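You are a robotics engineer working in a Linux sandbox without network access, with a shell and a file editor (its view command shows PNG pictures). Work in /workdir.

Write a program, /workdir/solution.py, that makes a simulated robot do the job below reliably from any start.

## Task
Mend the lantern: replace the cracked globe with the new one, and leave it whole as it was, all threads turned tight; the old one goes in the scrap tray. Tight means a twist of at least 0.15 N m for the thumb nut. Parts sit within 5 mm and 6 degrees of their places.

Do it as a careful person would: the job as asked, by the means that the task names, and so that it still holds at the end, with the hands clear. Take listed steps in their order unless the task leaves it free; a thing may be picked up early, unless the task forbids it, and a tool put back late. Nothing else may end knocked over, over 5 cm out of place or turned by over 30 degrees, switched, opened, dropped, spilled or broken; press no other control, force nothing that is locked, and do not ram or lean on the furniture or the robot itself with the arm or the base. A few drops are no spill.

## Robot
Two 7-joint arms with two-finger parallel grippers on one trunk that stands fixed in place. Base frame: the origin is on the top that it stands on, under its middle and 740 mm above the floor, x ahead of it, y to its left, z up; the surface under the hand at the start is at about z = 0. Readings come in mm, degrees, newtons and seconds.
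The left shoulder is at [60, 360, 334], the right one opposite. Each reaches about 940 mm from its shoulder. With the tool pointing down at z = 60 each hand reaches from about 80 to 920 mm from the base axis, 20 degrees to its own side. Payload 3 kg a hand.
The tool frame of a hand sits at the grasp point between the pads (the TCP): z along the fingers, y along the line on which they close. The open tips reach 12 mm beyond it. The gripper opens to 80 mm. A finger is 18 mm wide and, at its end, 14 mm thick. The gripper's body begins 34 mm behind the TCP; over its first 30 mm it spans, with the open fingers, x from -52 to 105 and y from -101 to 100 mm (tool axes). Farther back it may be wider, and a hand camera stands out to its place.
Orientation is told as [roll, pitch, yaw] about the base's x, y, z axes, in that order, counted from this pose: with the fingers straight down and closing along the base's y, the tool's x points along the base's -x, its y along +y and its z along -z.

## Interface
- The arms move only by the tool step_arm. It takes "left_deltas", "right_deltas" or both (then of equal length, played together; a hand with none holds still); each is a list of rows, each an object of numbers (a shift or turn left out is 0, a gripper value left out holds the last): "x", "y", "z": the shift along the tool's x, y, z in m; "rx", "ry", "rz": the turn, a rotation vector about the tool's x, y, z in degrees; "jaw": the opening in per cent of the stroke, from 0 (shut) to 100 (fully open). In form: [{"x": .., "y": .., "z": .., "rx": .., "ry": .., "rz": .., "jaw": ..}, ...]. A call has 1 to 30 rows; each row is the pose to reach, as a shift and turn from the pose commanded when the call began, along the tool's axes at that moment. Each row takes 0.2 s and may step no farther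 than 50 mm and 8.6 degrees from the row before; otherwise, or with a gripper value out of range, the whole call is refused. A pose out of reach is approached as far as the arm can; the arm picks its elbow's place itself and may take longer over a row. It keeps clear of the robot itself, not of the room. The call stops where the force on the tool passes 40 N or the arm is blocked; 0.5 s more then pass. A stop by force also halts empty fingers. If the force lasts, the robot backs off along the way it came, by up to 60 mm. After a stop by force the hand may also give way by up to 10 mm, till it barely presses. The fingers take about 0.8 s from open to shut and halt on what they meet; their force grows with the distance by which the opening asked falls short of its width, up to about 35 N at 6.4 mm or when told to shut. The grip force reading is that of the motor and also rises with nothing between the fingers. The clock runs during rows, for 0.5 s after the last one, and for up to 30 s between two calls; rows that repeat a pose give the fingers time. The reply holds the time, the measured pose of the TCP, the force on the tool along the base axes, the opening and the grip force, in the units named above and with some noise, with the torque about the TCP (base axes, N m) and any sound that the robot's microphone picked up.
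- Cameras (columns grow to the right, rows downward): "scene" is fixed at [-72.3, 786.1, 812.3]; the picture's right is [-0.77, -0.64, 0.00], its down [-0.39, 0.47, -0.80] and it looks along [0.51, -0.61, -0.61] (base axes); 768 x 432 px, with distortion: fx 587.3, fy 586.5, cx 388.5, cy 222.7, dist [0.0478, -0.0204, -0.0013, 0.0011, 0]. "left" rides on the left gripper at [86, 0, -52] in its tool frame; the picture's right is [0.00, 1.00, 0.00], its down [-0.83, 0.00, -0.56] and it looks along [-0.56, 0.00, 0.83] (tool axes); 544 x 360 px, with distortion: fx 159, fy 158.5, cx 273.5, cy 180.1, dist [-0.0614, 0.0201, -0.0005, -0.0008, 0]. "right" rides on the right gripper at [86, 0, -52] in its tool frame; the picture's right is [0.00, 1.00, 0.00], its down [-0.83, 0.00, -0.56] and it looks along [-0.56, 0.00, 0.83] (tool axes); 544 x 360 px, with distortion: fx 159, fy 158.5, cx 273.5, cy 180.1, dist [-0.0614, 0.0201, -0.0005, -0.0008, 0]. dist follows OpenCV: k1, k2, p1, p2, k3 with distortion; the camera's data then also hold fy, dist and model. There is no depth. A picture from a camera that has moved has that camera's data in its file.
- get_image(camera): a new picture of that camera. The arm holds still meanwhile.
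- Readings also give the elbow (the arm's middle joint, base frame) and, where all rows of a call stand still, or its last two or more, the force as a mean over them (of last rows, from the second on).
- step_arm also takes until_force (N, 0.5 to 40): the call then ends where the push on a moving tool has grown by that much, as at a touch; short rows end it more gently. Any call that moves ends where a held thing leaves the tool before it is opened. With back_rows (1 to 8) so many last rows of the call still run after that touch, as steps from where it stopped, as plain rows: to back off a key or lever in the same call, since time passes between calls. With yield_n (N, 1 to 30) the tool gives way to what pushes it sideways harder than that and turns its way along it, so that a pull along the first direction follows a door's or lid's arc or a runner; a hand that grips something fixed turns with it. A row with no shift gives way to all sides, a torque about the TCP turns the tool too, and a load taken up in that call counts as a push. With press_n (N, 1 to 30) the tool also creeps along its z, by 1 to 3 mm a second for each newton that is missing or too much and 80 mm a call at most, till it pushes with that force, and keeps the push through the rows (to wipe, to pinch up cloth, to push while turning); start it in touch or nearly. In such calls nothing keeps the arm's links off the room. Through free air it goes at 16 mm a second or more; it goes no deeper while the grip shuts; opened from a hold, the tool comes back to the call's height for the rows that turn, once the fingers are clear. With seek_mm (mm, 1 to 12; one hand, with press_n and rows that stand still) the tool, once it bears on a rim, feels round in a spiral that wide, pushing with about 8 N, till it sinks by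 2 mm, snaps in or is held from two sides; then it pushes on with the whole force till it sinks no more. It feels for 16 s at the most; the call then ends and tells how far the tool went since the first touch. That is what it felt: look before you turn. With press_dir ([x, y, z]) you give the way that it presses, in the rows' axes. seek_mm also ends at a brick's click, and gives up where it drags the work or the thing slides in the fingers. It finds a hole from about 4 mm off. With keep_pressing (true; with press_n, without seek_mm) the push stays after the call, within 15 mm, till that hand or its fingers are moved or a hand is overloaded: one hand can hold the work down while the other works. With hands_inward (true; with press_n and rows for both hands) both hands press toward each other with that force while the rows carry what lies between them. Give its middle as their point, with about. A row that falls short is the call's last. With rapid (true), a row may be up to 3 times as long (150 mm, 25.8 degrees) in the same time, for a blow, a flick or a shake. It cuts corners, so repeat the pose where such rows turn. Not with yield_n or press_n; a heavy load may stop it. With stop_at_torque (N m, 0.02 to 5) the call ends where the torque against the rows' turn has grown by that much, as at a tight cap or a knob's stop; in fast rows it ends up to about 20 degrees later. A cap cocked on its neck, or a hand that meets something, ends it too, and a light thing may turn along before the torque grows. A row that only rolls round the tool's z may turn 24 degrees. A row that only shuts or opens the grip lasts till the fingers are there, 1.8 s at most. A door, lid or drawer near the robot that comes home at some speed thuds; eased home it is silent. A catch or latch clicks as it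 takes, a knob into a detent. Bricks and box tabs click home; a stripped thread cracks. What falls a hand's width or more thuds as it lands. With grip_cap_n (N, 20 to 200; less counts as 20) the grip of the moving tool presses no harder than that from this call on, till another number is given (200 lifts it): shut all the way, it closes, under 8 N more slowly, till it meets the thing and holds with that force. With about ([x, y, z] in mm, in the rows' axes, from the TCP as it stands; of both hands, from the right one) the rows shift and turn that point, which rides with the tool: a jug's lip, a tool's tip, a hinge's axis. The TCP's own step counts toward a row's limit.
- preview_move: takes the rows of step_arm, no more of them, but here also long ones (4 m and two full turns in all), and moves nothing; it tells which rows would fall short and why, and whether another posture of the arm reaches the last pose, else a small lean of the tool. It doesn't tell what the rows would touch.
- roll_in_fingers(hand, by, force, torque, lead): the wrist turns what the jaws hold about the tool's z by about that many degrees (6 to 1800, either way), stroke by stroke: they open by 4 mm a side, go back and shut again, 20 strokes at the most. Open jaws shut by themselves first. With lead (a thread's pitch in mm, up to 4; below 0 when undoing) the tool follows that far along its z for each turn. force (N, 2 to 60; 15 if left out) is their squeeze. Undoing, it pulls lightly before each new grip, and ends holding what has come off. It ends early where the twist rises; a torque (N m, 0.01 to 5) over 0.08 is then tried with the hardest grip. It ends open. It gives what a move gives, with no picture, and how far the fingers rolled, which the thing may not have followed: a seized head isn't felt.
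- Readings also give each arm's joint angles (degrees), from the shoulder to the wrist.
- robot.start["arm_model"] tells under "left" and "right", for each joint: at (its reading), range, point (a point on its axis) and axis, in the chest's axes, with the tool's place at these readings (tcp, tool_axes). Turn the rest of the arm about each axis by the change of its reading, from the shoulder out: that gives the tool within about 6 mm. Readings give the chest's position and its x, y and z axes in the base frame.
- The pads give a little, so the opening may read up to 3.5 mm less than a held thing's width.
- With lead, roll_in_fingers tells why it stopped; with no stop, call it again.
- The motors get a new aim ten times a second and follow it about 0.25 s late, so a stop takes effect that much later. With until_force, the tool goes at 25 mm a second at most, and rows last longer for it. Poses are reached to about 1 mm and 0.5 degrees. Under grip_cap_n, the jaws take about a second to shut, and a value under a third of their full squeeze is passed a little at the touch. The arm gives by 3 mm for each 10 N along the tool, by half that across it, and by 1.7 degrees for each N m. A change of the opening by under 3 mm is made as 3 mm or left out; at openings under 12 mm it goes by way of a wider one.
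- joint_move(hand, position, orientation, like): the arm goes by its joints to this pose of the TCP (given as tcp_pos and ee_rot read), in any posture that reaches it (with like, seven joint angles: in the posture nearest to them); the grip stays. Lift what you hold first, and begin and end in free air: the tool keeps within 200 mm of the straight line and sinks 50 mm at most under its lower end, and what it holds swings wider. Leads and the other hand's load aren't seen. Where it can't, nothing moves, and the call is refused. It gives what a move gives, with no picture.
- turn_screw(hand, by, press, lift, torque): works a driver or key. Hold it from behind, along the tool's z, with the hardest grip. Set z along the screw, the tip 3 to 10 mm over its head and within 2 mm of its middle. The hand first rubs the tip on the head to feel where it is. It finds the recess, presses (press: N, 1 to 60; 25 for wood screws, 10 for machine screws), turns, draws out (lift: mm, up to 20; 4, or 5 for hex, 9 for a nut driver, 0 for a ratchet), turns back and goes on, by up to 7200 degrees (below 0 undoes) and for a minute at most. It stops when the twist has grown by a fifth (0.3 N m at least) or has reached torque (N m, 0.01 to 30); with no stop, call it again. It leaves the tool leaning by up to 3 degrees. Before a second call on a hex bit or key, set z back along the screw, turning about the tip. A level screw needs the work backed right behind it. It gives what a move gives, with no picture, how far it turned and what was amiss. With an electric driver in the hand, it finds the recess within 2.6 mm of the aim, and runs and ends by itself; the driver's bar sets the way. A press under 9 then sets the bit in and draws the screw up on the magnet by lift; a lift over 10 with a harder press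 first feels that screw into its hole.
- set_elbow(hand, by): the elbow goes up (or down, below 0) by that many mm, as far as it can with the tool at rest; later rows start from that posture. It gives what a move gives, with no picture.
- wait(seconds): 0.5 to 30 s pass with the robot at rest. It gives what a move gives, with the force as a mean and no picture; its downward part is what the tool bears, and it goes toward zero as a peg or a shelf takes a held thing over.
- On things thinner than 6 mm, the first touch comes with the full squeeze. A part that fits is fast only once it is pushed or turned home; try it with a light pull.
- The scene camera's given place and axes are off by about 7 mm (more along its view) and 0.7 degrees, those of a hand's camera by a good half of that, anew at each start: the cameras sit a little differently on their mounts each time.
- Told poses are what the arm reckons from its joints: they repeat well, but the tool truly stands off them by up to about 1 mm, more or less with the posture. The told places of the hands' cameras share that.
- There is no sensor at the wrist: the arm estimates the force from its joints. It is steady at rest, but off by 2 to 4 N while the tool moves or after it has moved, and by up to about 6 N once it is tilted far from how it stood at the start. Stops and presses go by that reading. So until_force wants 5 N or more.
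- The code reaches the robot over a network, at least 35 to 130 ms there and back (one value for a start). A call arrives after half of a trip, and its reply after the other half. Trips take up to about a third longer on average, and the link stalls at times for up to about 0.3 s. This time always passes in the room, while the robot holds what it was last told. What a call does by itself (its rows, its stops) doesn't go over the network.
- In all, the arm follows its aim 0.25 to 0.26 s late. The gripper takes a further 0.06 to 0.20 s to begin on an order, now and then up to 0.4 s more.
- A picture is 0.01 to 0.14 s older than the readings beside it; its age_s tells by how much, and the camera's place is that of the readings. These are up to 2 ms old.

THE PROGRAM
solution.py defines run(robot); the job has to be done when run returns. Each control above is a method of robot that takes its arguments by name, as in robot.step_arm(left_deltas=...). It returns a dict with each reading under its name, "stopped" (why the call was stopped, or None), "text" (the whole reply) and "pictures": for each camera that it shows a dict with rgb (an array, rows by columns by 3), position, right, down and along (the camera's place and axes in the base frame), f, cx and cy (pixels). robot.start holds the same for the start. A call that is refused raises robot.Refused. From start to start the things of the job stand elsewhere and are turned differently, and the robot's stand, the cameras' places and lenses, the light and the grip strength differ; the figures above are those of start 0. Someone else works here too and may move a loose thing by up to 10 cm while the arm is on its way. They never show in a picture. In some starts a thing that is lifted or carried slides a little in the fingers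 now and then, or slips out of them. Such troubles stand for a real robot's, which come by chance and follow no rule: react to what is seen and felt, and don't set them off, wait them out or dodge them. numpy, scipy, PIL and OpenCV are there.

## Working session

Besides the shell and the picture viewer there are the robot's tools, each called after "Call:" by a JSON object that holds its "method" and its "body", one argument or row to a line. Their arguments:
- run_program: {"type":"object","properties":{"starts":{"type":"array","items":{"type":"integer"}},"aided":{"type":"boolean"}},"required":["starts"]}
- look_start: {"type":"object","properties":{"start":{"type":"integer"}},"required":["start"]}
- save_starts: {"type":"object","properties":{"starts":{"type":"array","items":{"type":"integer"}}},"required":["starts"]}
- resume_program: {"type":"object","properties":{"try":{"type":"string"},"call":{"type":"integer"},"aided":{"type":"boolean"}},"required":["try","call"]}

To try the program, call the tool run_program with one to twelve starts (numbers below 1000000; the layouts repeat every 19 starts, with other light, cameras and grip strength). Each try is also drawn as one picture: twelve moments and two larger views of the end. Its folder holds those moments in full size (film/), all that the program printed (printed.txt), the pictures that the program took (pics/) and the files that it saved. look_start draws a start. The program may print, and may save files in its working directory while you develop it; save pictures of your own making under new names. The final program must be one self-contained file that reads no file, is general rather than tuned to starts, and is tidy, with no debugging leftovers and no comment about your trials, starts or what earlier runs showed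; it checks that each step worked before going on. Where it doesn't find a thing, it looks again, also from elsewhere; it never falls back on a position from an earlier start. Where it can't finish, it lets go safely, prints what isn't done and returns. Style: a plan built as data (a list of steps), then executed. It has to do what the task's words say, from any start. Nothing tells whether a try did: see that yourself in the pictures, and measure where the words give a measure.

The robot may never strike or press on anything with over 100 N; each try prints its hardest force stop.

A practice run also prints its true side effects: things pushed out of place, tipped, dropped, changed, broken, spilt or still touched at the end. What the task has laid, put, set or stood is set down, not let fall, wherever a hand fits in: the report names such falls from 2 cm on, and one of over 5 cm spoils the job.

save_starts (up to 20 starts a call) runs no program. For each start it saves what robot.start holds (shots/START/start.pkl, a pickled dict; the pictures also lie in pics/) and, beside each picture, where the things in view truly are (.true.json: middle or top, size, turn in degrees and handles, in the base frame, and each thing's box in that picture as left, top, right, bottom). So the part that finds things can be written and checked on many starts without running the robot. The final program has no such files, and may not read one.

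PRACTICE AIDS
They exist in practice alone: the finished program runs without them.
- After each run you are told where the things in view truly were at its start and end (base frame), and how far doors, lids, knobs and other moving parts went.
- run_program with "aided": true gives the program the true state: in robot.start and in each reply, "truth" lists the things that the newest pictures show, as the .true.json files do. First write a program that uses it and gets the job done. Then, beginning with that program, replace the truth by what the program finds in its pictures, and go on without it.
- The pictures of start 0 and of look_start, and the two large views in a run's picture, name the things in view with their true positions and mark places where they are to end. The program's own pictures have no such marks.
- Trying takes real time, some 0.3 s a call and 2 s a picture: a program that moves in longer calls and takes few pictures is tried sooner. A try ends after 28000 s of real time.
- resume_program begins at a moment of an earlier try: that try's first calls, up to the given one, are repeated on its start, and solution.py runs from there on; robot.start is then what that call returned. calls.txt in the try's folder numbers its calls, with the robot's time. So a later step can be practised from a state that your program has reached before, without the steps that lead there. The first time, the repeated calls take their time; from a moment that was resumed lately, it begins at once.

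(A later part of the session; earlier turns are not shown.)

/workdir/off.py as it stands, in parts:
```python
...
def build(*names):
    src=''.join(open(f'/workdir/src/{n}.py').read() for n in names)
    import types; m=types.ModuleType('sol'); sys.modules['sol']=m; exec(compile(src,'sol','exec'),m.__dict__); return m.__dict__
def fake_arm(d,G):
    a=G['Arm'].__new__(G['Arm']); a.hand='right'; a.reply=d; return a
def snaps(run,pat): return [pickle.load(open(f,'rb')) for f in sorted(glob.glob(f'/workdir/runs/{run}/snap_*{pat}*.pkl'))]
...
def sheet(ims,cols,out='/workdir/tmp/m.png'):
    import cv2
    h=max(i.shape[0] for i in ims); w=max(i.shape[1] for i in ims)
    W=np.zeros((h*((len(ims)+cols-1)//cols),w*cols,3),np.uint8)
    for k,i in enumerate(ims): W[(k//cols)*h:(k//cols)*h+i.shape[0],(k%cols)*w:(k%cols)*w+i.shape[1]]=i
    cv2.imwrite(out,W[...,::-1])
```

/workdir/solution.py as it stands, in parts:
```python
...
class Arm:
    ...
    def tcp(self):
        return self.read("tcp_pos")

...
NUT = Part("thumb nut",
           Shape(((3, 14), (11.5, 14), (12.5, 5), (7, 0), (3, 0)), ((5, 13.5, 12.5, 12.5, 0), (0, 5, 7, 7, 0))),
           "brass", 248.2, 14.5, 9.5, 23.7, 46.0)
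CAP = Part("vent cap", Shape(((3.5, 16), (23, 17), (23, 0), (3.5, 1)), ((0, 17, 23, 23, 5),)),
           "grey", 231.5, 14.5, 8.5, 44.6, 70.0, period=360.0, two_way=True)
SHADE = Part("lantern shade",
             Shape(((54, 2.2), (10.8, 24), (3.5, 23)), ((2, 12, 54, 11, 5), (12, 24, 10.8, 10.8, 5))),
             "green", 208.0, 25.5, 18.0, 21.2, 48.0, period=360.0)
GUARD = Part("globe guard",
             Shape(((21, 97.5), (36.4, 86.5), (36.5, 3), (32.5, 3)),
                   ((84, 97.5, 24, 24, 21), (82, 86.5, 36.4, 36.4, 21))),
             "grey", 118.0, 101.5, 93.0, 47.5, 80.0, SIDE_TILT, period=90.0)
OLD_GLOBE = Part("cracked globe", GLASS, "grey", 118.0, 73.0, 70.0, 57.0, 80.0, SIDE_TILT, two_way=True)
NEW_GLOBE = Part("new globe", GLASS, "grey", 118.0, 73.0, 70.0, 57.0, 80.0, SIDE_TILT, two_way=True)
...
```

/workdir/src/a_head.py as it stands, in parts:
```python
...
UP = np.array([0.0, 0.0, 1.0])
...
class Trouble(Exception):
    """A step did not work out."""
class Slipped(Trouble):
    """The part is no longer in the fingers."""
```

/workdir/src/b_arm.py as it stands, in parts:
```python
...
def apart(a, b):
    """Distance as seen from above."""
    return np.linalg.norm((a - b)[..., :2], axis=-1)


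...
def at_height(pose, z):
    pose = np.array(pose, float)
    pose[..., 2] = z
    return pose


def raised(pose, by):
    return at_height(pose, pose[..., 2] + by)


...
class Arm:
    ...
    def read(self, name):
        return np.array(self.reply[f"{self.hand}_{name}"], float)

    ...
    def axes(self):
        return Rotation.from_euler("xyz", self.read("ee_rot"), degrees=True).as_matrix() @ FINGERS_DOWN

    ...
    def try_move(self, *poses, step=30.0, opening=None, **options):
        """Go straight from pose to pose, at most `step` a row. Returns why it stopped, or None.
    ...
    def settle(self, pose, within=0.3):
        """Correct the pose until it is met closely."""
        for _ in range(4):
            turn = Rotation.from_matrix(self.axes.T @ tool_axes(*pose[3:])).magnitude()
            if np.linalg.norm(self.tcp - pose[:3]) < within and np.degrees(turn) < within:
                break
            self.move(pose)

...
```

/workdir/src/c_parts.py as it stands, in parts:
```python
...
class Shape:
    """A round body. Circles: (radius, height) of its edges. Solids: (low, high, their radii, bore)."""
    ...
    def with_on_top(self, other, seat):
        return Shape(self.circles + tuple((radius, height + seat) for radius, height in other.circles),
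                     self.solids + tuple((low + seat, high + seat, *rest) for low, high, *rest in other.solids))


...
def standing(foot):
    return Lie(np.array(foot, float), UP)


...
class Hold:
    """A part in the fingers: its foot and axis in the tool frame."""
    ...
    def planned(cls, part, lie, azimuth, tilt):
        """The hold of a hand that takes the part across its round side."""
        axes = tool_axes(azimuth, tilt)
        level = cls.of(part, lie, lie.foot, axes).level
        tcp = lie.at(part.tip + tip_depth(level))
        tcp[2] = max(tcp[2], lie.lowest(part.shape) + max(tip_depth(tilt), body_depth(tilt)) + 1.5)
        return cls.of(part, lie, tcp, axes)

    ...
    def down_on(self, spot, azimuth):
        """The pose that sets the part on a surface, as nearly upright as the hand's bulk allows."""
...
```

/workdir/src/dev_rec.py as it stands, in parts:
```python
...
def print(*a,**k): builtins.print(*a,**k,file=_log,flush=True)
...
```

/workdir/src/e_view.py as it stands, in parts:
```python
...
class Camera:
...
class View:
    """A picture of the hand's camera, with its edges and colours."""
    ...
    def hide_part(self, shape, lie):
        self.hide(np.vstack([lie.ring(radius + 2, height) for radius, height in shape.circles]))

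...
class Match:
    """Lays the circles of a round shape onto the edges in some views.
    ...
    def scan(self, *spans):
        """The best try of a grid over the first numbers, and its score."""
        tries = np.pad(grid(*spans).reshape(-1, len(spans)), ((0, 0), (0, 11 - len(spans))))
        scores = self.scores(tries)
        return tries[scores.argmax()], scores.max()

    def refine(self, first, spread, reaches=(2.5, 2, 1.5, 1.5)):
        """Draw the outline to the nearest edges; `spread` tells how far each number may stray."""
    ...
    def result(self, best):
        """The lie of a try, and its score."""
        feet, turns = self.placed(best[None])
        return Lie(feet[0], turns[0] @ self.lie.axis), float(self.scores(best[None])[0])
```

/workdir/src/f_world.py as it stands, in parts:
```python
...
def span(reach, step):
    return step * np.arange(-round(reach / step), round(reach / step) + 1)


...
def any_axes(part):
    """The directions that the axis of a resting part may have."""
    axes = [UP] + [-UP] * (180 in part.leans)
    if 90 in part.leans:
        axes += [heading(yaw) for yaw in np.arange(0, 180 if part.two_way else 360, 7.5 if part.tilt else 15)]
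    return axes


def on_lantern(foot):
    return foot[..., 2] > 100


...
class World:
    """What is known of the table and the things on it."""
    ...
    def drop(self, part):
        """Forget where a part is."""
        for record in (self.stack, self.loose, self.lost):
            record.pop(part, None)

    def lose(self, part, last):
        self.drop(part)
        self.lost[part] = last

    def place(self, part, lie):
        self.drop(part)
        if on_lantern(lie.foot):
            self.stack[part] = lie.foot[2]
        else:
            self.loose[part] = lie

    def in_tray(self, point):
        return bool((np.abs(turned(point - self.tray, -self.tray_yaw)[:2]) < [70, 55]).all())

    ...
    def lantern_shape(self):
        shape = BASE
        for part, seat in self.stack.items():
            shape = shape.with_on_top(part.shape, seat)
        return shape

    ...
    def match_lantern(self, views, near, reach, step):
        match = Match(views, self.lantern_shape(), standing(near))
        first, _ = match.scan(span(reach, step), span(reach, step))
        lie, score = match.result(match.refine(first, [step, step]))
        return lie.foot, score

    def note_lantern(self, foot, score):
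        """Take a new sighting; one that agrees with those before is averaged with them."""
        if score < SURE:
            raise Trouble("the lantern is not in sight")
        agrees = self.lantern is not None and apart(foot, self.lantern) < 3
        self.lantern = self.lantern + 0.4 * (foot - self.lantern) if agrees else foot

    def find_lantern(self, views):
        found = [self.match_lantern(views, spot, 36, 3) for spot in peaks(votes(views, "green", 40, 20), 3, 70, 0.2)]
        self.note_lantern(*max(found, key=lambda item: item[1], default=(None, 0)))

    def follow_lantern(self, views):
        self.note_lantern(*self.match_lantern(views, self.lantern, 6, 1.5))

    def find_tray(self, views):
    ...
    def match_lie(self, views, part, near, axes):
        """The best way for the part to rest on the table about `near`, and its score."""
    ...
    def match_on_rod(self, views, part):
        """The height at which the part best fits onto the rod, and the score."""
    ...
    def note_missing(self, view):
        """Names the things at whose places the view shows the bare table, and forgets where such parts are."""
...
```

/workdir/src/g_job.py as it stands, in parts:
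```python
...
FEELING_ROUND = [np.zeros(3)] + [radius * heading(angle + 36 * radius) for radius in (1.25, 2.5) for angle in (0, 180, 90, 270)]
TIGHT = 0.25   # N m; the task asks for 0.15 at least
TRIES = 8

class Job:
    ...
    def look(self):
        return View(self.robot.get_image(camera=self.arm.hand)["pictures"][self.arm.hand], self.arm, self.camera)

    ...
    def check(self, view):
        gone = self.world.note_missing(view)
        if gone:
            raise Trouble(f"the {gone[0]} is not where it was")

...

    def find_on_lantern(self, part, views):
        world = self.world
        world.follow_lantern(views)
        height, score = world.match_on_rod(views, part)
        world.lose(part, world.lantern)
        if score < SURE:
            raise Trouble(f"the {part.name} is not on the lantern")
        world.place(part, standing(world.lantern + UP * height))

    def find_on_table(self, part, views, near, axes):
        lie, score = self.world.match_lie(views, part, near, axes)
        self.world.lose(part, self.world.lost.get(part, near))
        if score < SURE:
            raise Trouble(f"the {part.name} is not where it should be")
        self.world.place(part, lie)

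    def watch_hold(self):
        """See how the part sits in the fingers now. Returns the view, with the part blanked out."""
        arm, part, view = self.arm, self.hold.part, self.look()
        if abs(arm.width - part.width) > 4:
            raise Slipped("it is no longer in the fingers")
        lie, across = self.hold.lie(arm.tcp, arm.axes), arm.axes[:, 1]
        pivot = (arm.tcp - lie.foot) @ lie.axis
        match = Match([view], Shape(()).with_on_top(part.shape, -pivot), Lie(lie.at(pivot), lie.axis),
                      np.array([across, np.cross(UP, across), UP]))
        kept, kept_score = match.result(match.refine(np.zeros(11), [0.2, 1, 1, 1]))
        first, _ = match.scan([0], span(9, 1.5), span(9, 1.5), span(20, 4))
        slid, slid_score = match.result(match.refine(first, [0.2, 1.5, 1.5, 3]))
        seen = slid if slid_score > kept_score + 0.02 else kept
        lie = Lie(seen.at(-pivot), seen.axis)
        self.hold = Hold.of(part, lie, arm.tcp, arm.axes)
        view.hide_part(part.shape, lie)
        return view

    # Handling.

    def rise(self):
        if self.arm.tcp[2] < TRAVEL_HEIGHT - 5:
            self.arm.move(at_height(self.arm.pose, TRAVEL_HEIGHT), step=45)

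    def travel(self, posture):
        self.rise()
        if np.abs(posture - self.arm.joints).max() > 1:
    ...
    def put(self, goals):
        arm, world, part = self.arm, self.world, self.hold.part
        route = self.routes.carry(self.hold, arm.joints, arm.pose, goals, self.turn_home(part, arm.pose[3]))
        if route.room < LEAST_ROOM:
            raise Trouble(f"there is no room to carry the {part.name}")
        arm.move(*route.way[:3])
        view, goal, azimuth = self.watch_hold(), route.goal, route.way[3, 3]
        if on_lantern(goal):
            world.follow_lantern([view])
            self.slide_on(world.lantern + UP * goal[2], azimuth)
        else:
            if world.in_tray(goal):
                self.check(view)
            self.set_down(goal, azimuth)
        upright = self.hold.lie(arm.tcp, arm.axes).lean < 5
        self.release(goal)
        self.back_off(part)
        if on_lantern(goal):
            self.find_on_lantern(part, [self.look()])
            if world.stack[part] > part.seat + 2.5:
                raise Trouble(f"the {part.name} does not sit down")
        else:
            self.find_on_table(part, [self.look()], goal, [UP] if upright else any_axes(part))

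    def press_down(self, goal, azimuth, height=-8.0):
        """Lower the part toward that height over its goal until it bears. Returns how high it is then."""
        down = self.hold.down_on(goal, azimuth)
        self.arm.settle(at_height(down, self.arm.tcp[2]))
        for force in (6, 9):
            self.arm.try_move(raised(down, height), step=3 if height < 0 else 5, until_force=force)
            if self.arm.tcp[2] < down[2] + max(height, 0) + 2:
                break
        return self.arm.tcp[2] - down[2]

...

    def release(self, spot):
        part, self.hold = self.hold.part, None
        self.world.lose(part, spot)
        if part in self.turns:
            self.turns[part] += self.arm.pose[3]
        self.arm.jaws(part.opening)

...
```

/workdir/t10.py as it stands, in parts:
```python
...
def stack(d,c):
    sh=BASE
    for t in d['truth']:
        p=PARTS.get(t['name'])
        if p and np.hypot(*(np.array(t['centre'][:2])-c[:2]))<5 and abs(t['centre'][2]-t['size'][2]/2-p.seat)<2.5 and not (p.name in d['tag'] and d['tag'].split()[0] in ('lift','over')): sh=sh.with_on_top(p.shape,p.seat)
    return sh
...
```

```bash
cd /workdir; cat > t15.py <<'E'
from off import *
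import cv2,time
G=build('a_head','b_arm','c_parts','e_view','f_world','d_plan','g_job'); globals().update({k:v for k,v in G.items() if not k.startswith('__')})
PARTS={p.name:p for p in (NUT,CAP,SHADE,GUARD,OLD_GLOBE,NEW_GLOBE)}
def tfoot(t): return np.array([*t['centre'][:2],t['foot_top_z'][0]])
for run in sys.argv[1:]:
    ds=snaps(run,''); cam=Camera(np.zeros(6)); w=World(); T={}
    V=lambda d: View(d['pictures']['right'],fake_arm(d,G),cam)
    sv=[V(d) for d in ds if d['tag']=='survey']; cv=[V(d) for d in ds if d['tag']=='calib']
    w.find_lantern(sv); m=Match(sv+cv,w.lantern_shape(),standing(w.lantern)); b=m.refine(np.zeros(11),[5,5,0,0,0,4,4,4,.5,.5,.5],(8,6,4,3,2,1.5,1.5)); w.lantern=m.result(b)[0].foot; cam.mount=b[5:]; w.find_tray(sv)
    for d in ds[:6]:
        for t in d['truth']: T[t['name']]=t
    w.place(NEW_GLOBE,standing(tfoot(T['new globe']))); print(run,w.lantern-tfoot(T['thumb nut']),w.tray-T['scrap']['top'])
    j=Job.__new__(Job); j.world=w
    for d in ds[6:]:
        for t in d['truth']: T[t['name']]=t
        kind,*name=d['tag'].split(' ',1)
        if not name: 
            if kind in('roll','end'): print('  ',kind,np.array(w.match_on_rod([V(d)],NUT)),tfoot(T['thumb nut'])[2])
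            continue
        part=PARTS[name[0]]; v=V(d); tf=tfoot(T[part.name]); arm=fake_arm(d,G); out=''
        if kind=='hover':
            g=w.note_missing(v)
            if g: print('   MISSING',d['tag'],g)
            continue
        if kind in('near','left'):
            if tf[2]>100:
                f,s=w.match_lantern([v],w.lantern,6,1.5); h,sc=w.match_on_rod([v],part)
                out=f'lantern {(f-w.lantern)[:2]} {s:.2f} h {h-tf[2]:.1f} {sc:.2f}'; w.note_lantern(f,s); w.place(part,standing(w.lantern+UP*h)); out+=f' err {(w.lantern-tf)[:2]}'
                nxt={OLD_GLOBE:GUARD,NEW_GLOBE:GUARD,GUARD:SHADE,SHADE:CAP,CAP:NUT}.get(part)
                if nxt: out+=f' | absent {nxt.name} {w.match_on_rod([v],nxt)[1]:.2f}'
            else:
                lie,sc=w.match_lie([v],part,tf+[3,-2,0],[UP]); out=f'{lie.foot-tf} {sc:.2f}'; w.place(part,lie)
                l2,s2=w.match_lie([v],part,tf+[3,-2,0],any_axes(part)[1:] or [UP]); out+=f' | other mode {l2.lean:.0f} {s2:.2f} | off {w.match_lie([v],part,tf+[45,-20,0],[UP])[1]:.2f}'
        elif kind=='lift':
            w.drop(part); j.hold=Hold.planned(part,standing([0,0,0]),0,part.tilt); continue
        elif kind in('over','low'):
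            j.arm=arm; j.look=lambda: v
            try: j.watch_hold()
            except Slipped: print('   slipped'); break
            lie=j.hold.lie(arm.tcp,arm.axes); out=f'hold err {lie.foot-tf} lean {lie.lean:.1f} true {T[part.name]["tilt"]}'
            if tf[2]>200 and apart(tf,w.lantern)<20:
                f,s=w.match_lantern([v],w.lantern,6,1.5); out+=f' lantern {(f-w.lantern)[:2]} {s:.2f}'
            g=w.note_missing(v)
            if g: out+=f' MISSING {g}'
        else: continue
        print('  ',d['tag'].ljust(22),out)
E
python3 t15.py 010_start101 010_start106 2>&1 | cut -c1-170
```

```text
010_start101 [  -1.05   -0.41 -248.  ] [-5.  0. -4.]
   near thumb nut         lantern [-0.07 -0.1 ] 0.66 h 0.1 0.63 err [-1.08 -0.45]
   over thumb nut         hold err [0.12 0.3  0.3 ] lean 0.5 true 1
   low thumb nut          hold err [-0.35 -0.55  1.05] lean 0.7 true 1
   left thumb nut         [-0.02 -0.   -0.  ] 0.58 | other mode 180 0.40 | off 0.06
   near vent cap          lantern [ 0.11 -0.1 ] 0.63 h 0.9 0.53 err [-1.04 -0.49] | absent thumb nut 0.07
   over vent cap          hold err [-0.11  1.04 -0.36] lean 0.2 true 0
   low vent cap           hold err [0.16 0.69 0.07] lean 0.5 true 1
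   left vent cap          [-0.85  0.06 -0.01] 0.62 | other mode 90 0.34 | off 0.05
   near lantern shade     lantern [-0.04 -0.24] 0.70 h -0.3 0.68 err [-1.05 -0.59] | absent vent cap 0.17
   over lantern shade     hold err [-1.37 -1.17  1.13] lean 0.1 true 0
   low lantern shade      hold err [-0.6  -0.81  0.41] lean 0.2 true 0
   left lantern shade     [-1.45  0.29  0.03] 0.68 | other mode 0 0.68 | off 0.15
   near globe guard       lantern [0.15 0.08] 0.52 h 1.4 0.58 err [-0.99 -0.56] | absent lantern shade 0.09
   over globe guard       hold err [ 0.08 -0.08 -0.01] lean 0.4 true 0
   low globe guard        hold err [-0.59 -0.64  0.38] lean 0.2 true 0
   left globe guard       [-1.08 -0.63  0.02] 0.69 | other mode 90 0.32 | off 0.18
   near cracked globe     lantern [0.2  0.06] 0.56 h -0.4 0.52 err [-0.91 -0.54] | absent globe guard 0.21
   over cracked globe     hold err [19.78 -4.98 -4.18] lean 17.4 true 1
   low cracked globe      hold err [ -1.95   0.67 -17.  ] lean 5.1 true 1
   left cracked globe     [-0.11  0.33 -0.02] 0.48 | other mode 90 0.36 | off 0.18
   near new globe         [-0.44 -0.87  0.01] 0.45 | other mode 90 0.31 | off 0.13
   over new globe         hold err [-0.93 -0.14 -0.27] lean 0.4 true 0 lantern [-6. -6.] 0.00
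   left new globe         lantern [-0.33 -0.1 ] 0.62 h 0.0 0.49 err [-1.05 -0.58] | absent globe guard 0.17
   near globe guard       [-1.04 -0.57  0.01] 0.70 | other mode 90 0.31 | off 0.20
   over globe guard       hold err [-0.34  1.75  0.33] lean 0.8 true 0 lantern [-6. -6.] 0.00
   left globe guard       lantern [0.25 0.39] 0.39 h 2.7 0.59 err [-1.95  0.58] | absent lantern shade 0.08
   near lantern shade     [-1.43  0.52  0.  ] 0.68 | other mode 0 0.68 | off 0.15
   over lantern shade     hold err [ 0.15 -0.8   1.72] lean 0.1 true 0 lantern [-1.34 -0.2 ] 0.48
Traceback (most recent call last):
  File "/workdir/t15.py", line 29, in <module>
    out=f'lantern {(f-w.lantern)[:2]} {s:.2f} h {h-tf[2]:.1f} {sc:.2f}'; w.note_lantern(f,s); w.place(part,standing(w.lantern+UP*h)); out+=f' err {(w.lantern-tf)[:2]}'
                                                                         ~~~~~~~~~~~~~~^^^^^
  File "sol", line 743, in note_lantern
sol.Trouble: the lantern is not in sight
```

```bash
cd /workdir; cat > t16.py <<'E'
from off import *
import cv2
ims=[]
for n in (46,47,55,63,71,80,88,65):
    d=snaps('010_start101',f'{n:03d}_')[0]; im=d['pictures']['right']['rgb'][60:310,150:400]; im=cv2.resize(im,None,fx=1.6,fy=1.6,interpolation=cv2.INTER_CUBIC); cv2.putText(im,d['tag'],(3,14),0,0.5,(255,0,255),1); ims.append(im)
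sheet(ims,4)
E
python3 t16.py; grep -h "left the tool" runs/010*/log.txt | cut -c1-220
```

```text
      [61] t=247.9 step_arm p=[394.8, 36.2, 290.4] F=[-0.3, 0.7, -0.4] M=[-0.04, 0.09, 0.01] w=0.0 ['head pan, tilt: [17.7, 61.8]', 'heard: thud', 'stopped in row 6 (right hand): the held thing left the tool; the command
TROUBLE the right arm did not get there: stopped in row 6 (right hand): the held thing left the tool; the commanded pose is now the measured one
      [93] t=286.6 step_arm p=[546.6, -69.8, 234.6] F=[0.1, 2.3, 1.1] M=[-0.18, -0.01, 0.09] w=0.0 ['heard: thud', 'stopped in row 12 (right hand): the held thing left the tool; the commanded pose is now the measured one
TROUBLE the right arm did not get there: stopped in row 12 (right hand): the held thing left the tool; the commanded pose is now the measured one
      [59] t=256.0 step_arm p=[290.9, 123.0, 274.6] F=[1.4, -1.1, -0.3] M=[0.09, 0.25, 0.11] w=18.4 ['stopped in row 4 (right hand): the held thing left the tool; the commanded pose is now the measured one']
TROUBLE the right arm did not get there: stopped in row 4 (right hand): the held thing left the tool; the commanded pose is now the measured one
      [33] t=221.6 step_arm p=[604.9, -287.6, 299.6] F=[-1.4, 1.2, 0.1] M=[-0.16, -0.21, 0.15] w=0.0 ['heard: thud', 'stopped in row 8 (right hand): the held thing left the tool; the commanded pose is now the measured on
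TROUBLE the right arm did not get there: stopped in row 8 (right hand): the held thing left the tool; the commanded pose is now the measured one
      [30] t=214.9 step_arm p=[492.4, 16.9, 299.2] F=[1.4, 1.2, -0.6] M=[-0.17, 0.16, -0.05] w=0.0 ['stopped in row 4 (right hand): the held thing left the tool; the commanded pose is now the measured one']
TROUBLE the right arm did not get there: stopped in row 4 (right hand): the held thing left the tool; the commanded pose is now the measured one
      [123] t=331.3 step_arm p=[499.0, -39.1, 168.3] F=[0.2, -1.0, 1.8] M=[-0.03, -0.32, -0.06] w=15.4 ['heard: thud', 'stopped in row 16 (right hand): the held thing left the tool; the commanded pose is now the measured
TROUBLE the right arm did not get there: stopped in row 16 (right hand): the held thing left the tool; the commanded pose is now the measured one
```

View /workdir/tmp/m.png

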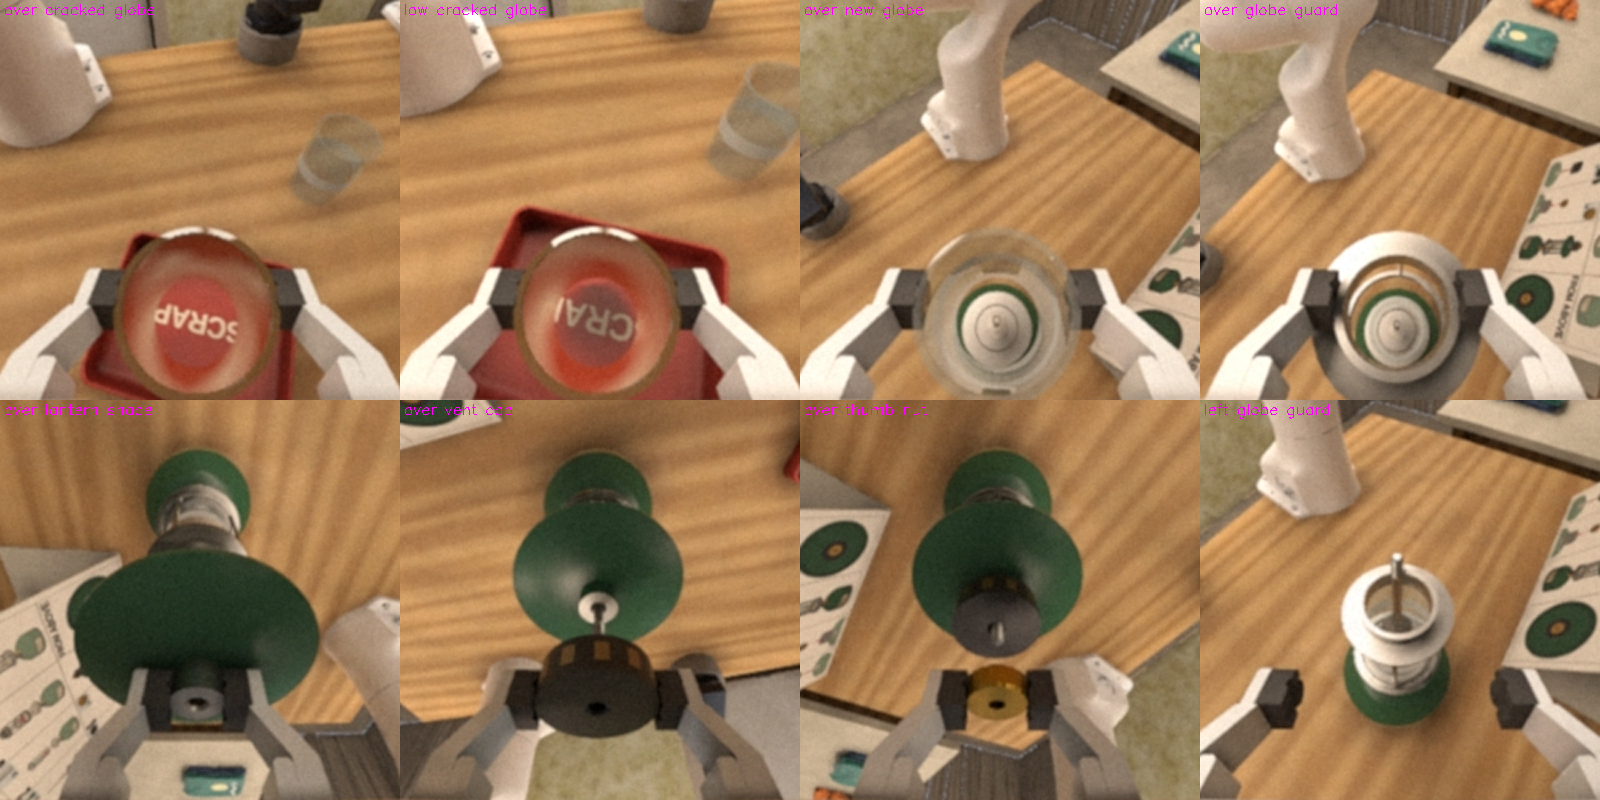

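```bash
cd /workdir; cat > t17.py <<'E'
from off import *
import cv2,time
G=build('a_head','b_arm','c_parts','e_view','f_world','d_plan','g_job'); globals().update({k:v for k,v in G.items() if not k.startswith('__')})
PARTS={p.name:p for p in (NUT,CAP,SHADE,GUARD,OLD_GLOBE,NEW_GLOBE)}
def tfoot(t): return np.array([*t['centre'][:2],t['foot_top_z'][0]])
R={}
for run in [f'010_start{k}' for k in range(101,113)]:
    ds=snaps(run,''); cam=Camera(np.zeros(6)); w=World(); T={}
    if len(ds)<8: continue
    V=lambda d: View(d['pictures']['right'],fake_arm(d,G),cam)
    sv=[V(d) for d in ds if d['tag']=='survey']; cv=[V(d) for d in ds if d['tag']=='calib']
    w.find_lantern(sv); m=Match(sv+cv,w.lantern_shape(),standing(w.lantern)); b=m.refine(np.zeros(11),[5,5,0,0,0,4,4,4,.5,.5,.5],(8,6,4,3,2,1.5,1.5)); w.lantern=m.result(b)[0].foot; cam.mount=b[5:]
    for d in ds:
        for t in d['truth']: T[t['name']]=t
        kind,*name=d['tag'].split(' ',1)
        if kind not in('over','low','lift') : continue
        part=PARTS[name[0]]; view=V(d); tf=tfoot(T[part.name]); arm=fake_arm(d,G)
        hold=Hold.planned(part,standing([0,0,0]),0,part.tilt)
        lie, across = hold.lie(arm.tcp, arm.axes), arm.axes[:, 1]
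        pivot = (arm.tcp - lie.foot) @ lie.axis
        B=np.array([across, np.cross(UP, across), UP])
        match = Match([view], Shape(()).with_on_top(part.shape, -pivot), Lie(lie.at(pivot), lie.axis),B)
        k=match.refine(np.zeros(11), [0.2, 1, 1, 1]); ks=match.result(k)[1]
        first, _ = match.scan([0], span(9, 1.5), span(9, 1.5), span(20, 4))
        s=match.refine(first, [0.2, 1.5, 1.5, 3]); ss=match.result(s)[1]
        tr=B@(tf-lie.foot)
        R.setdefault(part.name,[]).append([ks,ss-ks,*k[1:4]])
        if ss>ks+0.02 or np.abs(tr).max()>2.6 or T[part.name]['tilt']>2: print(run,d['tag'],'true',tr,T[part.name]['tilt'],'kept',k[1:4],round(ks,2),'slid',s[1:4],round(ss,2))
for n,r in R.items(): r=np.array(r); print(n,len(r),'min',r.min(0),'mean',r.mean(0),'max',r.max(0))
E
python3 t17.py
```

```text
010_start101 lift vent cap true [0.51 0.03 0.5 ] 0 kept [-0.9   1.02  0.26] 0.5 slid [-3.38 -0.32 -0.22] 0.54
010_start101 over lantern shade true [ 0.47  0.42 -0.9 ] 0 kept [ 0.83 -0.49 -0.21] 0.57 slid [ 2.25  0.23 -0.15] 0.59
010_start101 lift cracked globe true [ 0.02 -0.7  -0.87] 1 kept [-0.01 -0.66 -0.69] 0.42 slid [  1.74  -3.28 -13.69] 0.5
010_start101 over cracked globe true [-0.24 -0.62 -1.27] 1 kept [ 0.02 -0.23 -0.06] 0.37 slid [  0.61  -8.79 -17.19] 0.46
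010_start101 low cracked globe true [-0.18 -0.14 -1.37] 1 kept [ 0.14 -0.35 -0.19] 0.34 slid [-2.58  6.08 -4.47] 0.43
010_start101 lift vent cap true [-0.3  1.  -0.6] 0 kept [-0.03 -0.33  0.22] 0.49 slid [-2.11 -1.92 -0.99] 0.51
010_start102 lift vent cap true [ 0.19 -0.59 -1.2 ] 1 kept [-0.13 -0.27  0.51] 0.48 slid [-4.14 -2.75 -0.8 ] 0.51
010_start103 lift vent cap true [-0.15 -0.07 -0.2 ] 0 kept [-0.53  0.16  0.38] 0.5 slid [-3.53 -1.9  -0.28] 0.57
010_start106 lift thumb nut true [-0.71 -0.04 -0.5 ] 1 kept [ 0.2  -0.23  0.  ] 0.18 slid [  4.67  -3.03 -20.03] 0.27
010_start106 lift vent cap true [ 0.24 -0.4  -0.1 ] 0 kept [-0.07  0.16 -0.09] 0.26 slid [-8.82  8.51 20.19] 0.34
010_start106 over vent cap true [ 0.3 -0.4  0. ] 0 kept [-0.16  0.27 -0.02] 0.29 slid [ 5.95  7.62 11.44] 0.32
010_start106 low vent cap true [ 0.28 -0.1   0.4 ] 0 kept [ 0.07 -0.   -0.1 ] 0.28 slid [7.98 6.22 3.93] 0.32
010_start106 lift lantern shade true [-0.4   0.46 -0.1 ] 0 kept [ 0.76  0.07 -0.08] 0.37 slid [1.26 3.84 2.87] 0.41
010_start106 low lantern shade true [ 0.16  0.78 -0.4 ] 0 kept [ 0.15 -0.39  0.06] 0.32 slid [2.9  4.73 3.03] 0.41
010_start106 lift globe guard true [ 0.05  0.77 -0.47] 1 kept [-0.34 -0.1   0.38] 0.55 slid [-2.64 -2.95 11.68] 0.58
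010_start106 low globe guard true [ 0.31  1.4  -0.57] 0 kept [-0.38 -0.13 -0.01] 0.61 slid [-5.43  9.76  3.4 ] 0.65
010_start106 lift cracked globe true [-0.35 -0.19  0.83] 0 kept [-0.36  0.34 -0.32] 0.42 slid [ 1.79 -4.3  -7.81] 0.48
010_start106 over cracked globe true [-0.02  0.19  1.03] 0 kept [-0.39  0.9  -0.68] 0.4 slid [ 2.81 -5.72 -3.92] 0.43
010_start106 low cracked globe true [-0.68 -0.06  1.33] 0 kept [-0.31  0.91 -0.75] 0.42 slid [ 2.17 -1.41 -8.55] 0.44
010_start106 lift new globe true [0.44 0.41 1.23] 1 kept [-0.06 -0.18 -0.17] 0.44 slid [ 2.05 -4.31 -2.57] 0.49
010_start106 over new globe true [ 0.53 -0.5   1.23] 0 kept [-0.41  0.26 -0.06] 0.44 slid [  4.65   3.49 -11.91] 0.5
010_start106 over globe guard true [-0.61  0.95  0.53] 0 kept [ 0.12 -0.17  0.03] 0.53 slid [-2.54 -5.05 12.2 ] 0.59
010_start106 over lantern shade true [-0.17  0.92 -0.7 ] 1 kept [ 0.6  -0.54  0.22] 0.34 slid [2.57 4.06 3.24] 0.41
010_start106 lift vent cap true [ 0.35 -0.57  0.3 ] 0 kept [-0.03  0.15 -0.12] 0.27 slid [-4.61 -1.5   0.76] 0.34
010_start106 over vent cap true [-0.17 -0.76  0.5 ] 0 kept [ 0.01 -0.1   0.12] 0.25 slid [-8.78  8.5  20.93] 0.35
010_start106 lift thumb nut true [ 0.2  -0.97  0.2 ] 0 kept [-0.13  0.15 -0.01] 0.32 slid [-6.24  9.37 21.44] 0.35
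010_start106 over thumb nut true [ 0.33 -1.25 -0.4 ] 0 kept [ 0.17 -0.17 -0.01] 0.23 slid [ -7.58  -9.06 -20.51] 0.28
010_start107 low lantern shade true [-0.65 -1.   -0.9 ] 0 kept [-0.75  0.25 -0.01] 0.53 slid [-2.63 -1.36 -0.66] 0.56
010_start107 over globe guard true [ 0.14  1.16 -0.67] 0 kept [-0.1   0.05  0.71] 0.6 slid [ 1.24 -2.81  0.53] 0.66
010_start107 low globe guard true [ 0.64  1.21 -1.07] 1 kept [-0.01 -0.13  0.61] 0.64 slid [ 1.16 -3.08  0.45] 0.66
010_start107 lift cracked globe true [-0.46  0.07 -0.37] 1 kept [ 0.66 -0.1   0.53] 0.41 slid [  0.36  -9.8  -14.31] 0.56
010_start107 low cracked globe true [-0.28 -0.81 -0.07] 1 kept [-1.42 -0.68  0.7 ] 0.31 slid [ 1.44 -4.75 21.83] 0.43
010_start107 over new globe true [ 0.37 -0.13  0.03] 0 kept [-0.6  -1.06 -0.31] 0.51 slid [ 2.36 -6.84 -3.09] 0.53
010_start110 lift vent cap true [ 0.3  -0.77  0.2 ] 0 kept [-0.83  0.93  0.4 ] 0.48 slid [-3.15 -0.03  0.34] 0.55
010_start110 lift cracked globe true [-0.95 -0.07 -0.07] 0 kept [ 0.31 -0.5   0.38] 0.42 slid [-6.13 -9.18 -3.06] 0.51
010_start110 over cracked globe true [-0.63 -0.63 -0.07] 0 kept [ 0.04 -0.2   0.23] 0.37 slid [ 2.9  -6.03 -4.15] 0.43
010_start110 low cracked globe true [ 0.24 -0.08  0.43] 0 kept [ 0.04 -0.09 -0.2 ] 0.25 slid [  3.29  -3.   -15.91] 0.36
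010_start112 over thumb nut true [ 0.75 -0.35 -0.1 ] 1 kept [-0.57  0.84  0.08] 0.49 slid [0.07 1.47 2.86] 0.52
thumb nut 33 min [ 0.18 -0.01 -0.58 -1.03 -0.13] mean [ 0.51  0.01 -0.05  0.11  0.05] max [0.62 0.1  0.88 0.92 0.2 ]
vent cap 27 min [ 0.25 -0.01 -0.92 -0.64 -0.12] mean [ 0.46  0.02 -0.35  0.1   0.24] max [0.6  0.1  0.24 1.02 0.64]
lantern shade 24 min [ 0.32 -0.02 -0.97 -0.54 -0.34] mean [ 0.55  0.01  0.39  0.02 -0.05] max [0.7  0.09 1.26 1.22 0.33]
globe guard 21 min [ 0.53 -0.02 -1.09 -0.76 -0.32] mean [ 0.66  0.01 -0.37 -0.18  0.37] max [0.78 0.06 0.32 0.45 1.09]
cracked globe 12 min [ 0.25  0.01 -1.42 -1.1  -0.75] mean [ 0.38  0.08 -0.2  -0.15  0.05] max [0.42 0.15 0.66 0.91 1.68]
new globe 8 min [ 0.44 -0.01 -0.6  -1.73 -0.58] mean [ 0.49  0.02 -0.33 -0.45 -0.11] max [ 0.54  0.06 -0.06  0.26  0.56]
```

```bash
cd /workdir; python3 - <<'E'
s=open('src/g_job.py').read()
a=s.index("    def find_on_lantern"); b=s.index("    def find_on_table")
s=s[:a]+'''    def find_on_lantern(self, part, views):
        world = self.world
        world.place(part, standing(world.lantern + UP * world.stack.get(part, part.seat)))
        try:
            world.follow_lantern(views)
            height, score = world.match_on_rod(views, part)
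        finally:
            world.lose(part, world.lantern)
        if score < SURE:
            raise Trouble(f"the {part.name} is not on the lantern")
        seated = part != NUT and height < part.seat + 3.5
        world.place(part, standing(world.lantern + UP * (part.seat if seated else height)))

'''+s[b:]
a=s.index("    def watch_hold"); b=s.index("    # Handling.")
s=s[:a]+'''    def watch_hold(self):
        """See whether the part has slid in the fingers. Returns the view."""
        arm, part, view = self.arm, self.hold.part, self.look()
        if abs(arm.width - part.width) > 4:
            raise Slipped("it is no longer in the fingers")
        lie, across = self.hold.lie(arm.tcp, arm.axes), arm.axes[:, 1]
        pivot = (arm.tcp - lie.foot) @ lie.axis
        match = Match([view], Shape(()).with_on_top(part.shape, -pivot), Lie(lie.at(pivot), lie.axis),
                      np.array([across, np.cross(UP, across), UP]))
        _, unmoved = match.result(match.refine(np.zeros(11), [0.2, 1, 1, 1]))
        first, _ = match.scan([0], span(9, 1.5), span(9, 1.5), span(20, 4))
        slid, score = match.result(match.refine(first, [0.2, 1.5, 1.5, 3]))
        if score > unmoved + 0.16:
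            self.hold = Hold.of(part, Lie(slid.at(-pivot), slid.axis), arm.tcp, arm.axes)
        view.hide_part(part.shape, self.hold.lie(arm.tcp, arm.axes))
        return view

'''+s[b:]
s=s.replace('''        if on_lantern(goal):
            world.follow_lantern([view])
            self.slide_on(world.lantern + UP * goal[2], azimuth)
        else:
            if world.in_tray(goal):
                self.check(view)
            self.set_down(goal, azimuth)
''','''        if on_lantern(goal) or world.in_tray(goal):
            self.check(view)
        (self.slide_on if on_lantern(goal) else self.set_down)(goal, azimuth)
''')
a=s.index("    def press_down"); b=s.index("    def release")
s=s[:a]+'''    def come_down(self, goal, azimuth, height):
        """Bring the part to that height over its goal, and see that it is still held as it was."""
        pose = raised(self.hold.down_on(goal, azimuth), height)
        if abs(self.arm.tcp[2] - pose[2]) > 8:
            self.arm.try_move(pose, step=5, until_force=9)
            self.watch_hold()

    def press_down(self, goal, azimuth):
        """Lower the part until it bears. Returns how high over its goal it is then."""
        down = self.hold.down_on(goal, azimuth)
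        self.arm.settle(at_height(down, self.arm.tcp[2]))
        for force in (6, 9):
            if not self.arm.try_move(raised(down, -10), step=3, until_force=force):
                raise Trouble(f"there is nothing under the {self.hold.part.name}")
            if self.arm.tcp[2] < down[2] + SEATED:
                break
        return self.arm.tcp[2] - down[2]

    def set_down(self, goal, azimuth):
        self.come_down(goal, azimuth, 20)
        if self.press_down(goal, azimuth) > 12:
            self.world.avoided.append(goal)
            raise Trouble(f"something is in the way under the {self.hold.part.name}")

    def slide_on(self, goal, azimuth):
        """Lower the part onto the lantern; where it catches, try again a little to the side."""
        part = self.hold.part
        for offset in FEELING_ROUND:
            self.come_down(goal, azimuth, part.entry + 12 - goal[2])
            if abs(self.hold.level - part.tilt) > 12:
                raise Trouble(f"the {part.name} has turned in the fingers")
            if self.press_down(goal + offset, azimuth) < SEATED:
                return
        raise Trouble(f"the {part.name} does not go on")

'''+s[b:]
s=s.replace("TRIES = 8","SEATED = 2.1   # a part that bears within this height over its place is home\nTRIES = 8")
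s=s.replace("if world.stack[part] > part.seat + 2.5:","if world.stack[part] > part.seat + 3.5:")
open('src/g_job.py','w').write(s)
s=open('t15.py').read()
s=s.replace("f,s=w.match_lantern([v],w.lantern,6,1.5); h,sc","w.place(part,standing(w.lantern+UP*w.stack.get(part,part.seat))); f,s=w.match_lantern([v],w.lantern,6,1.5); h,sc")
s=s.replace("w.place(part,standing(w.lantern+UP*h))","w.place(part,standing(w.lantern+UP*(h if part==NUT else part.seat)))")
s=s.replace("""            if tf[2]>200 and apart(tf,w.lantern)<20:
                f,s=w.match_lantern([v],w.lantern,6,1.5); out+=f' lantern {(f-w.lantern)[:2]} {s:.2f}'
""","")
s=s.replace("            if g: out+=f' MISSING {g}'\n","            if g: out+=f' MISSING {g}'\n            elif np.abs(lie.foot-tf).max()<2.5: continue\n")
open('t15.py','w').write(s)
E
python3 t15.py 010_start106 010_start107 010_start110 2>&1 | cut -c1-150
```

```text
010_start106 [  -1.27   -2.28 -248.  ] [-2.  1. -4.]
   near thumb nut         lantern [4.76 5.  ] 0.71 h 6.2 0.31 err [3.49 2.71]
   left thumb nut         [ 1.58 -3.41  0.  ] 0.60 | other mode 180 0.43 | off 0.06
   near vent cap          lantern [-1.21  1.7 ] 0.67 h 3.5 0.55 err [3.01 3.39] | absent thumb nut 0.09
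   left vent cap          [ 3.76  1.86 -0.02] 0.66 | other mode 90 0.34 | off 0.10
   near lantern shade     lantern [-3.62 -5.81] 0.61 h 2.0 0.26 err [-0.61 -2.42] | absent vent cap 0.28
   left lantern shade     [-0.75 -2.34 -0.05] 0.73 | other mode 0 0.73 | off 0.15
   near globe guard       lantern [-2.1   1.35] 0.52 h 0.2 0.56 err [-1.45 -1.88] | absent lantern shade 0.09
   left globe guard       [-1.06 -1.98 -0.05] 0.80 | other mode 90 0.49 | off 0.35
   near cracked globe     lantern [-1.96  1.67] 0.51 h 0.0 0.48 err [-2.23 -1.21] | absent globe guard 0.15
   left cracked globe     [-2.98 -0.43 -0.03] 0.47 | other mode 90 0.20 | off 0.19
   near new globe         [-1.32 -2.04 -0.05] 0.52 | other mode 90 0.31 | off 0.13
   left new globe         lantern [2.86 5.63] 0.55 h 6.0 0.28 err [0.62 4.41] | absent globe guard 0.19
   near globe guard       [-0.99 -2.02 -0.06] 0.80 | other mode 90 0.49 | off 0.36
   left globe guard       lantern [-2.86 -5.11] 0.56 h -0.2 0.36 err [-3.23 -0.7 ] | absent lantern shade 0.08
   near lantern shade     [-1.01 -2.2  -0.04] 0.72 | other mode 0 0.72 | off 0.15
   left lantern shade     lantern [ 1.4  -1.55] 0.64 h -0.0 0.61 err [-0.67 -2.32] | absent vent cap 0.28
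   near vent cap          [ 3.68  1.76 -0.03] 0.67 | other mode 90 0.34 | off 0.10
   left vent cap          lantern [3.38 5.69] 0.65 h 1.5 0.26 err [1.7  4.37] | absent thumb nut 0.06
   near thumb nut         [ 1.46 -2.86  0.  ] 0.60 | other mode 180 0.45 | off 0.05
   roll [254.07   0.26] 252.0
   roll [252.12   0.21] 249.0
   roll [247.99   0.23] 248.0
   end [248.17   0.5 ] 248.0
010_start107 [   1.49   -0.25 -248.  ] [ 2. -2. -4.]
   near thumb nut         lantern [ 0.21 -0.1 ] 0.70 h 0.1 0.65 err [ 1.57 -0.29]
   left thumb nut         [ 0.97 -0.28 -0.  ] 0.60 | other mode 90 0.42 | off 0.09
   near vent cap          lantern [0.38 0.04] 0.61 h -0.8 0.51 err [ 0.72 -0.27] | absent thumb nut 0.09
   left vent cap          [ 1.49 -0.02 -0.01] 0.64 | other mode 90 0.36 | off 0.05
   near lantern shade     lantern [ 0.16 -0.24] 0.69 h -0.4 0.72 err [ 0.79 -0.37] | absent vent cap 0.18
   left lantern shade     [ 1.5  -0.36  0.01] 0.71 | other mode 0 0.71 | off 0.16
   near globe guard       lantern [0.24 0.18] 0.56 h -0.1 0.66 err [ 0.88 -0.29] | absent lantern shade 0.08
   left globe guard       [ 1.21 -0.17  0.02] 0.73 | other mode 90 0.36 | off 0.21
   near cracked globe     lantern [0.39 0.45] 0.59 h -0.6 0.55 err [ 1.04 -0.11] | absent globe guard 0.24
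   left cracked globe     [ 1.11 -0.31 -0.03] 0.45 | other mode 90 0.39 | off 0.12
   near new globe         [ 1.52 -0.29 -0.02] 0.52 | other mode 90 0.28 | off 0.09
   left new globe         lantern [-0.63  0.22] 0.57 h -0.1 0.48 err [ 1.79 -1.03] | absent globe guard 0.14
   near globe guard       [1.27 0.09 0.01] 0.72 | other mode 90 0.34 | off 0.24
   left globe guard       lantern [-0.77  0.32] 0.60 h 3.0 0.70 err [ 1.48 -0.9 ] | absent lantern shade 0.08
   near lantern shade     [ 1.15  0.07 -0.  ] 0.69 | other mode 0 0.69 | off 0.17
   left lantern shade     lantern [ 0.1  -0.18] 0.68 h -0.2 0.70 err [ 1.52 -0.97] | absent vent cap 0.17
   near vent cap          [ 1.53 -0.2  -0.02] 0.65 | other mode 90 0.38 | off 0.05
   left vent cap          lantern [0.25 0.28] 0.63 h -0.8 0.55 err [ 1.62 -0.86] | absent thumb nut 0.08
   near thumb nut         [ 0.98 -0.27 -0.  ] 0.60 | other mode 180 0.40 | off 0.10
   roll [251.76   0.59] 252.0
   roll [249.1    0.58] 249.0
   roll [248.15   0.62] 248.0
   end [249.8    0.61] 248.0
010_start110 [  -0.5    -0.78 -248.  ] [-1.  0. -4.]
   near thumb nut         lantern [0.01 0.1 ] 0.68 h 1.7 0.66 err [-0.49 -0.74]
   left thumb nut         [ 0.07 -0.09 -0.  ] 0.66 | other mode 180 0.45 | off 0.05
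   near vent cap          lantern [-0.17 -0.03] 0.63 h -0.5 0.53 err [-0.56 -0.75] | absent thumb nut 0.08
   left vent cap          [-0.73 -1.03 -0.01] 0.65 | other mode 90 0.36 | off 0.10
   near lantern shade     lantern [-0.04 -0.11] 0.68 h -0.1 0.70 err [-0.58 -0.79] | absent vent cap 0.21
   left lantern shade     [-0.56 -0.16  0.03] 0.71 | other mode 0 0.71 | off 0.15
   near globe guard       lantern [ 0.36 -0.29] 0.55 h 1.0 0.62 err [-0.43 -0.91] | absent lantern shade 0.07
   left globe guard       [-0.52 -0.77  0.  ] 0.70 | other mode 90 0.33 | off 0.16
   near cracked globe     lantern [ 0.25 -0.13] 0.56 h -0.5 0.52 err [-0.33 -0.96] | absent globe guard 0.25
   left cracked globe     [-1.   -0.54 -0.02] 0.49 | other mode 90 0.33 | off 0.14
   near new globe         [-0.94 -1.32 -0.  ] 0.51 | other mode 90 0.31 | off 0.12
   left new globe         lantern [0.31 0.2 ] 0.59 h 1.4 0.51 err [-1.21 -0.88] | absent globe guard 0.22
   near globe guard       [-1.04  0.    0.  ] 0.69 | other mode 90 0.32 | off 0.17
   left globe guard       lantern [-0.22  0.55] 0.58 h 1.4 0.65 err [-0.3  -1.66] | absent lantern shade 0.07
   near lantern shade     [-1.62 -0.17  0.04] 0.71 | other mode 0 0.71 | off 0.15
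   left lantern shade     lantern [-0.55  0.  ] 0.66 h -0.0 0.70 err [-0.52 -0.66] | absent vent cap 0.21
   near vent cap          [-1.4  -0.64 -0.01] 0.65 | other mode 90 0.34 | off 0.04
   left vent cap          lantern [-0.02  0.03] 0.61 h -0.6 0.50 err [-1.53 -0.64] | absent thumb nut 0.06
   near thumb nut         [-1.17 -0.61 -0.  ] 0.58 | other mode 90 0.39 | off 0.05
   roll [251.81   0.58] 252.0
   roll [248.96   0.56] 249.0
   roll [248.29   0.61] 248.0
   end [251.81   0.25] 248.0
```

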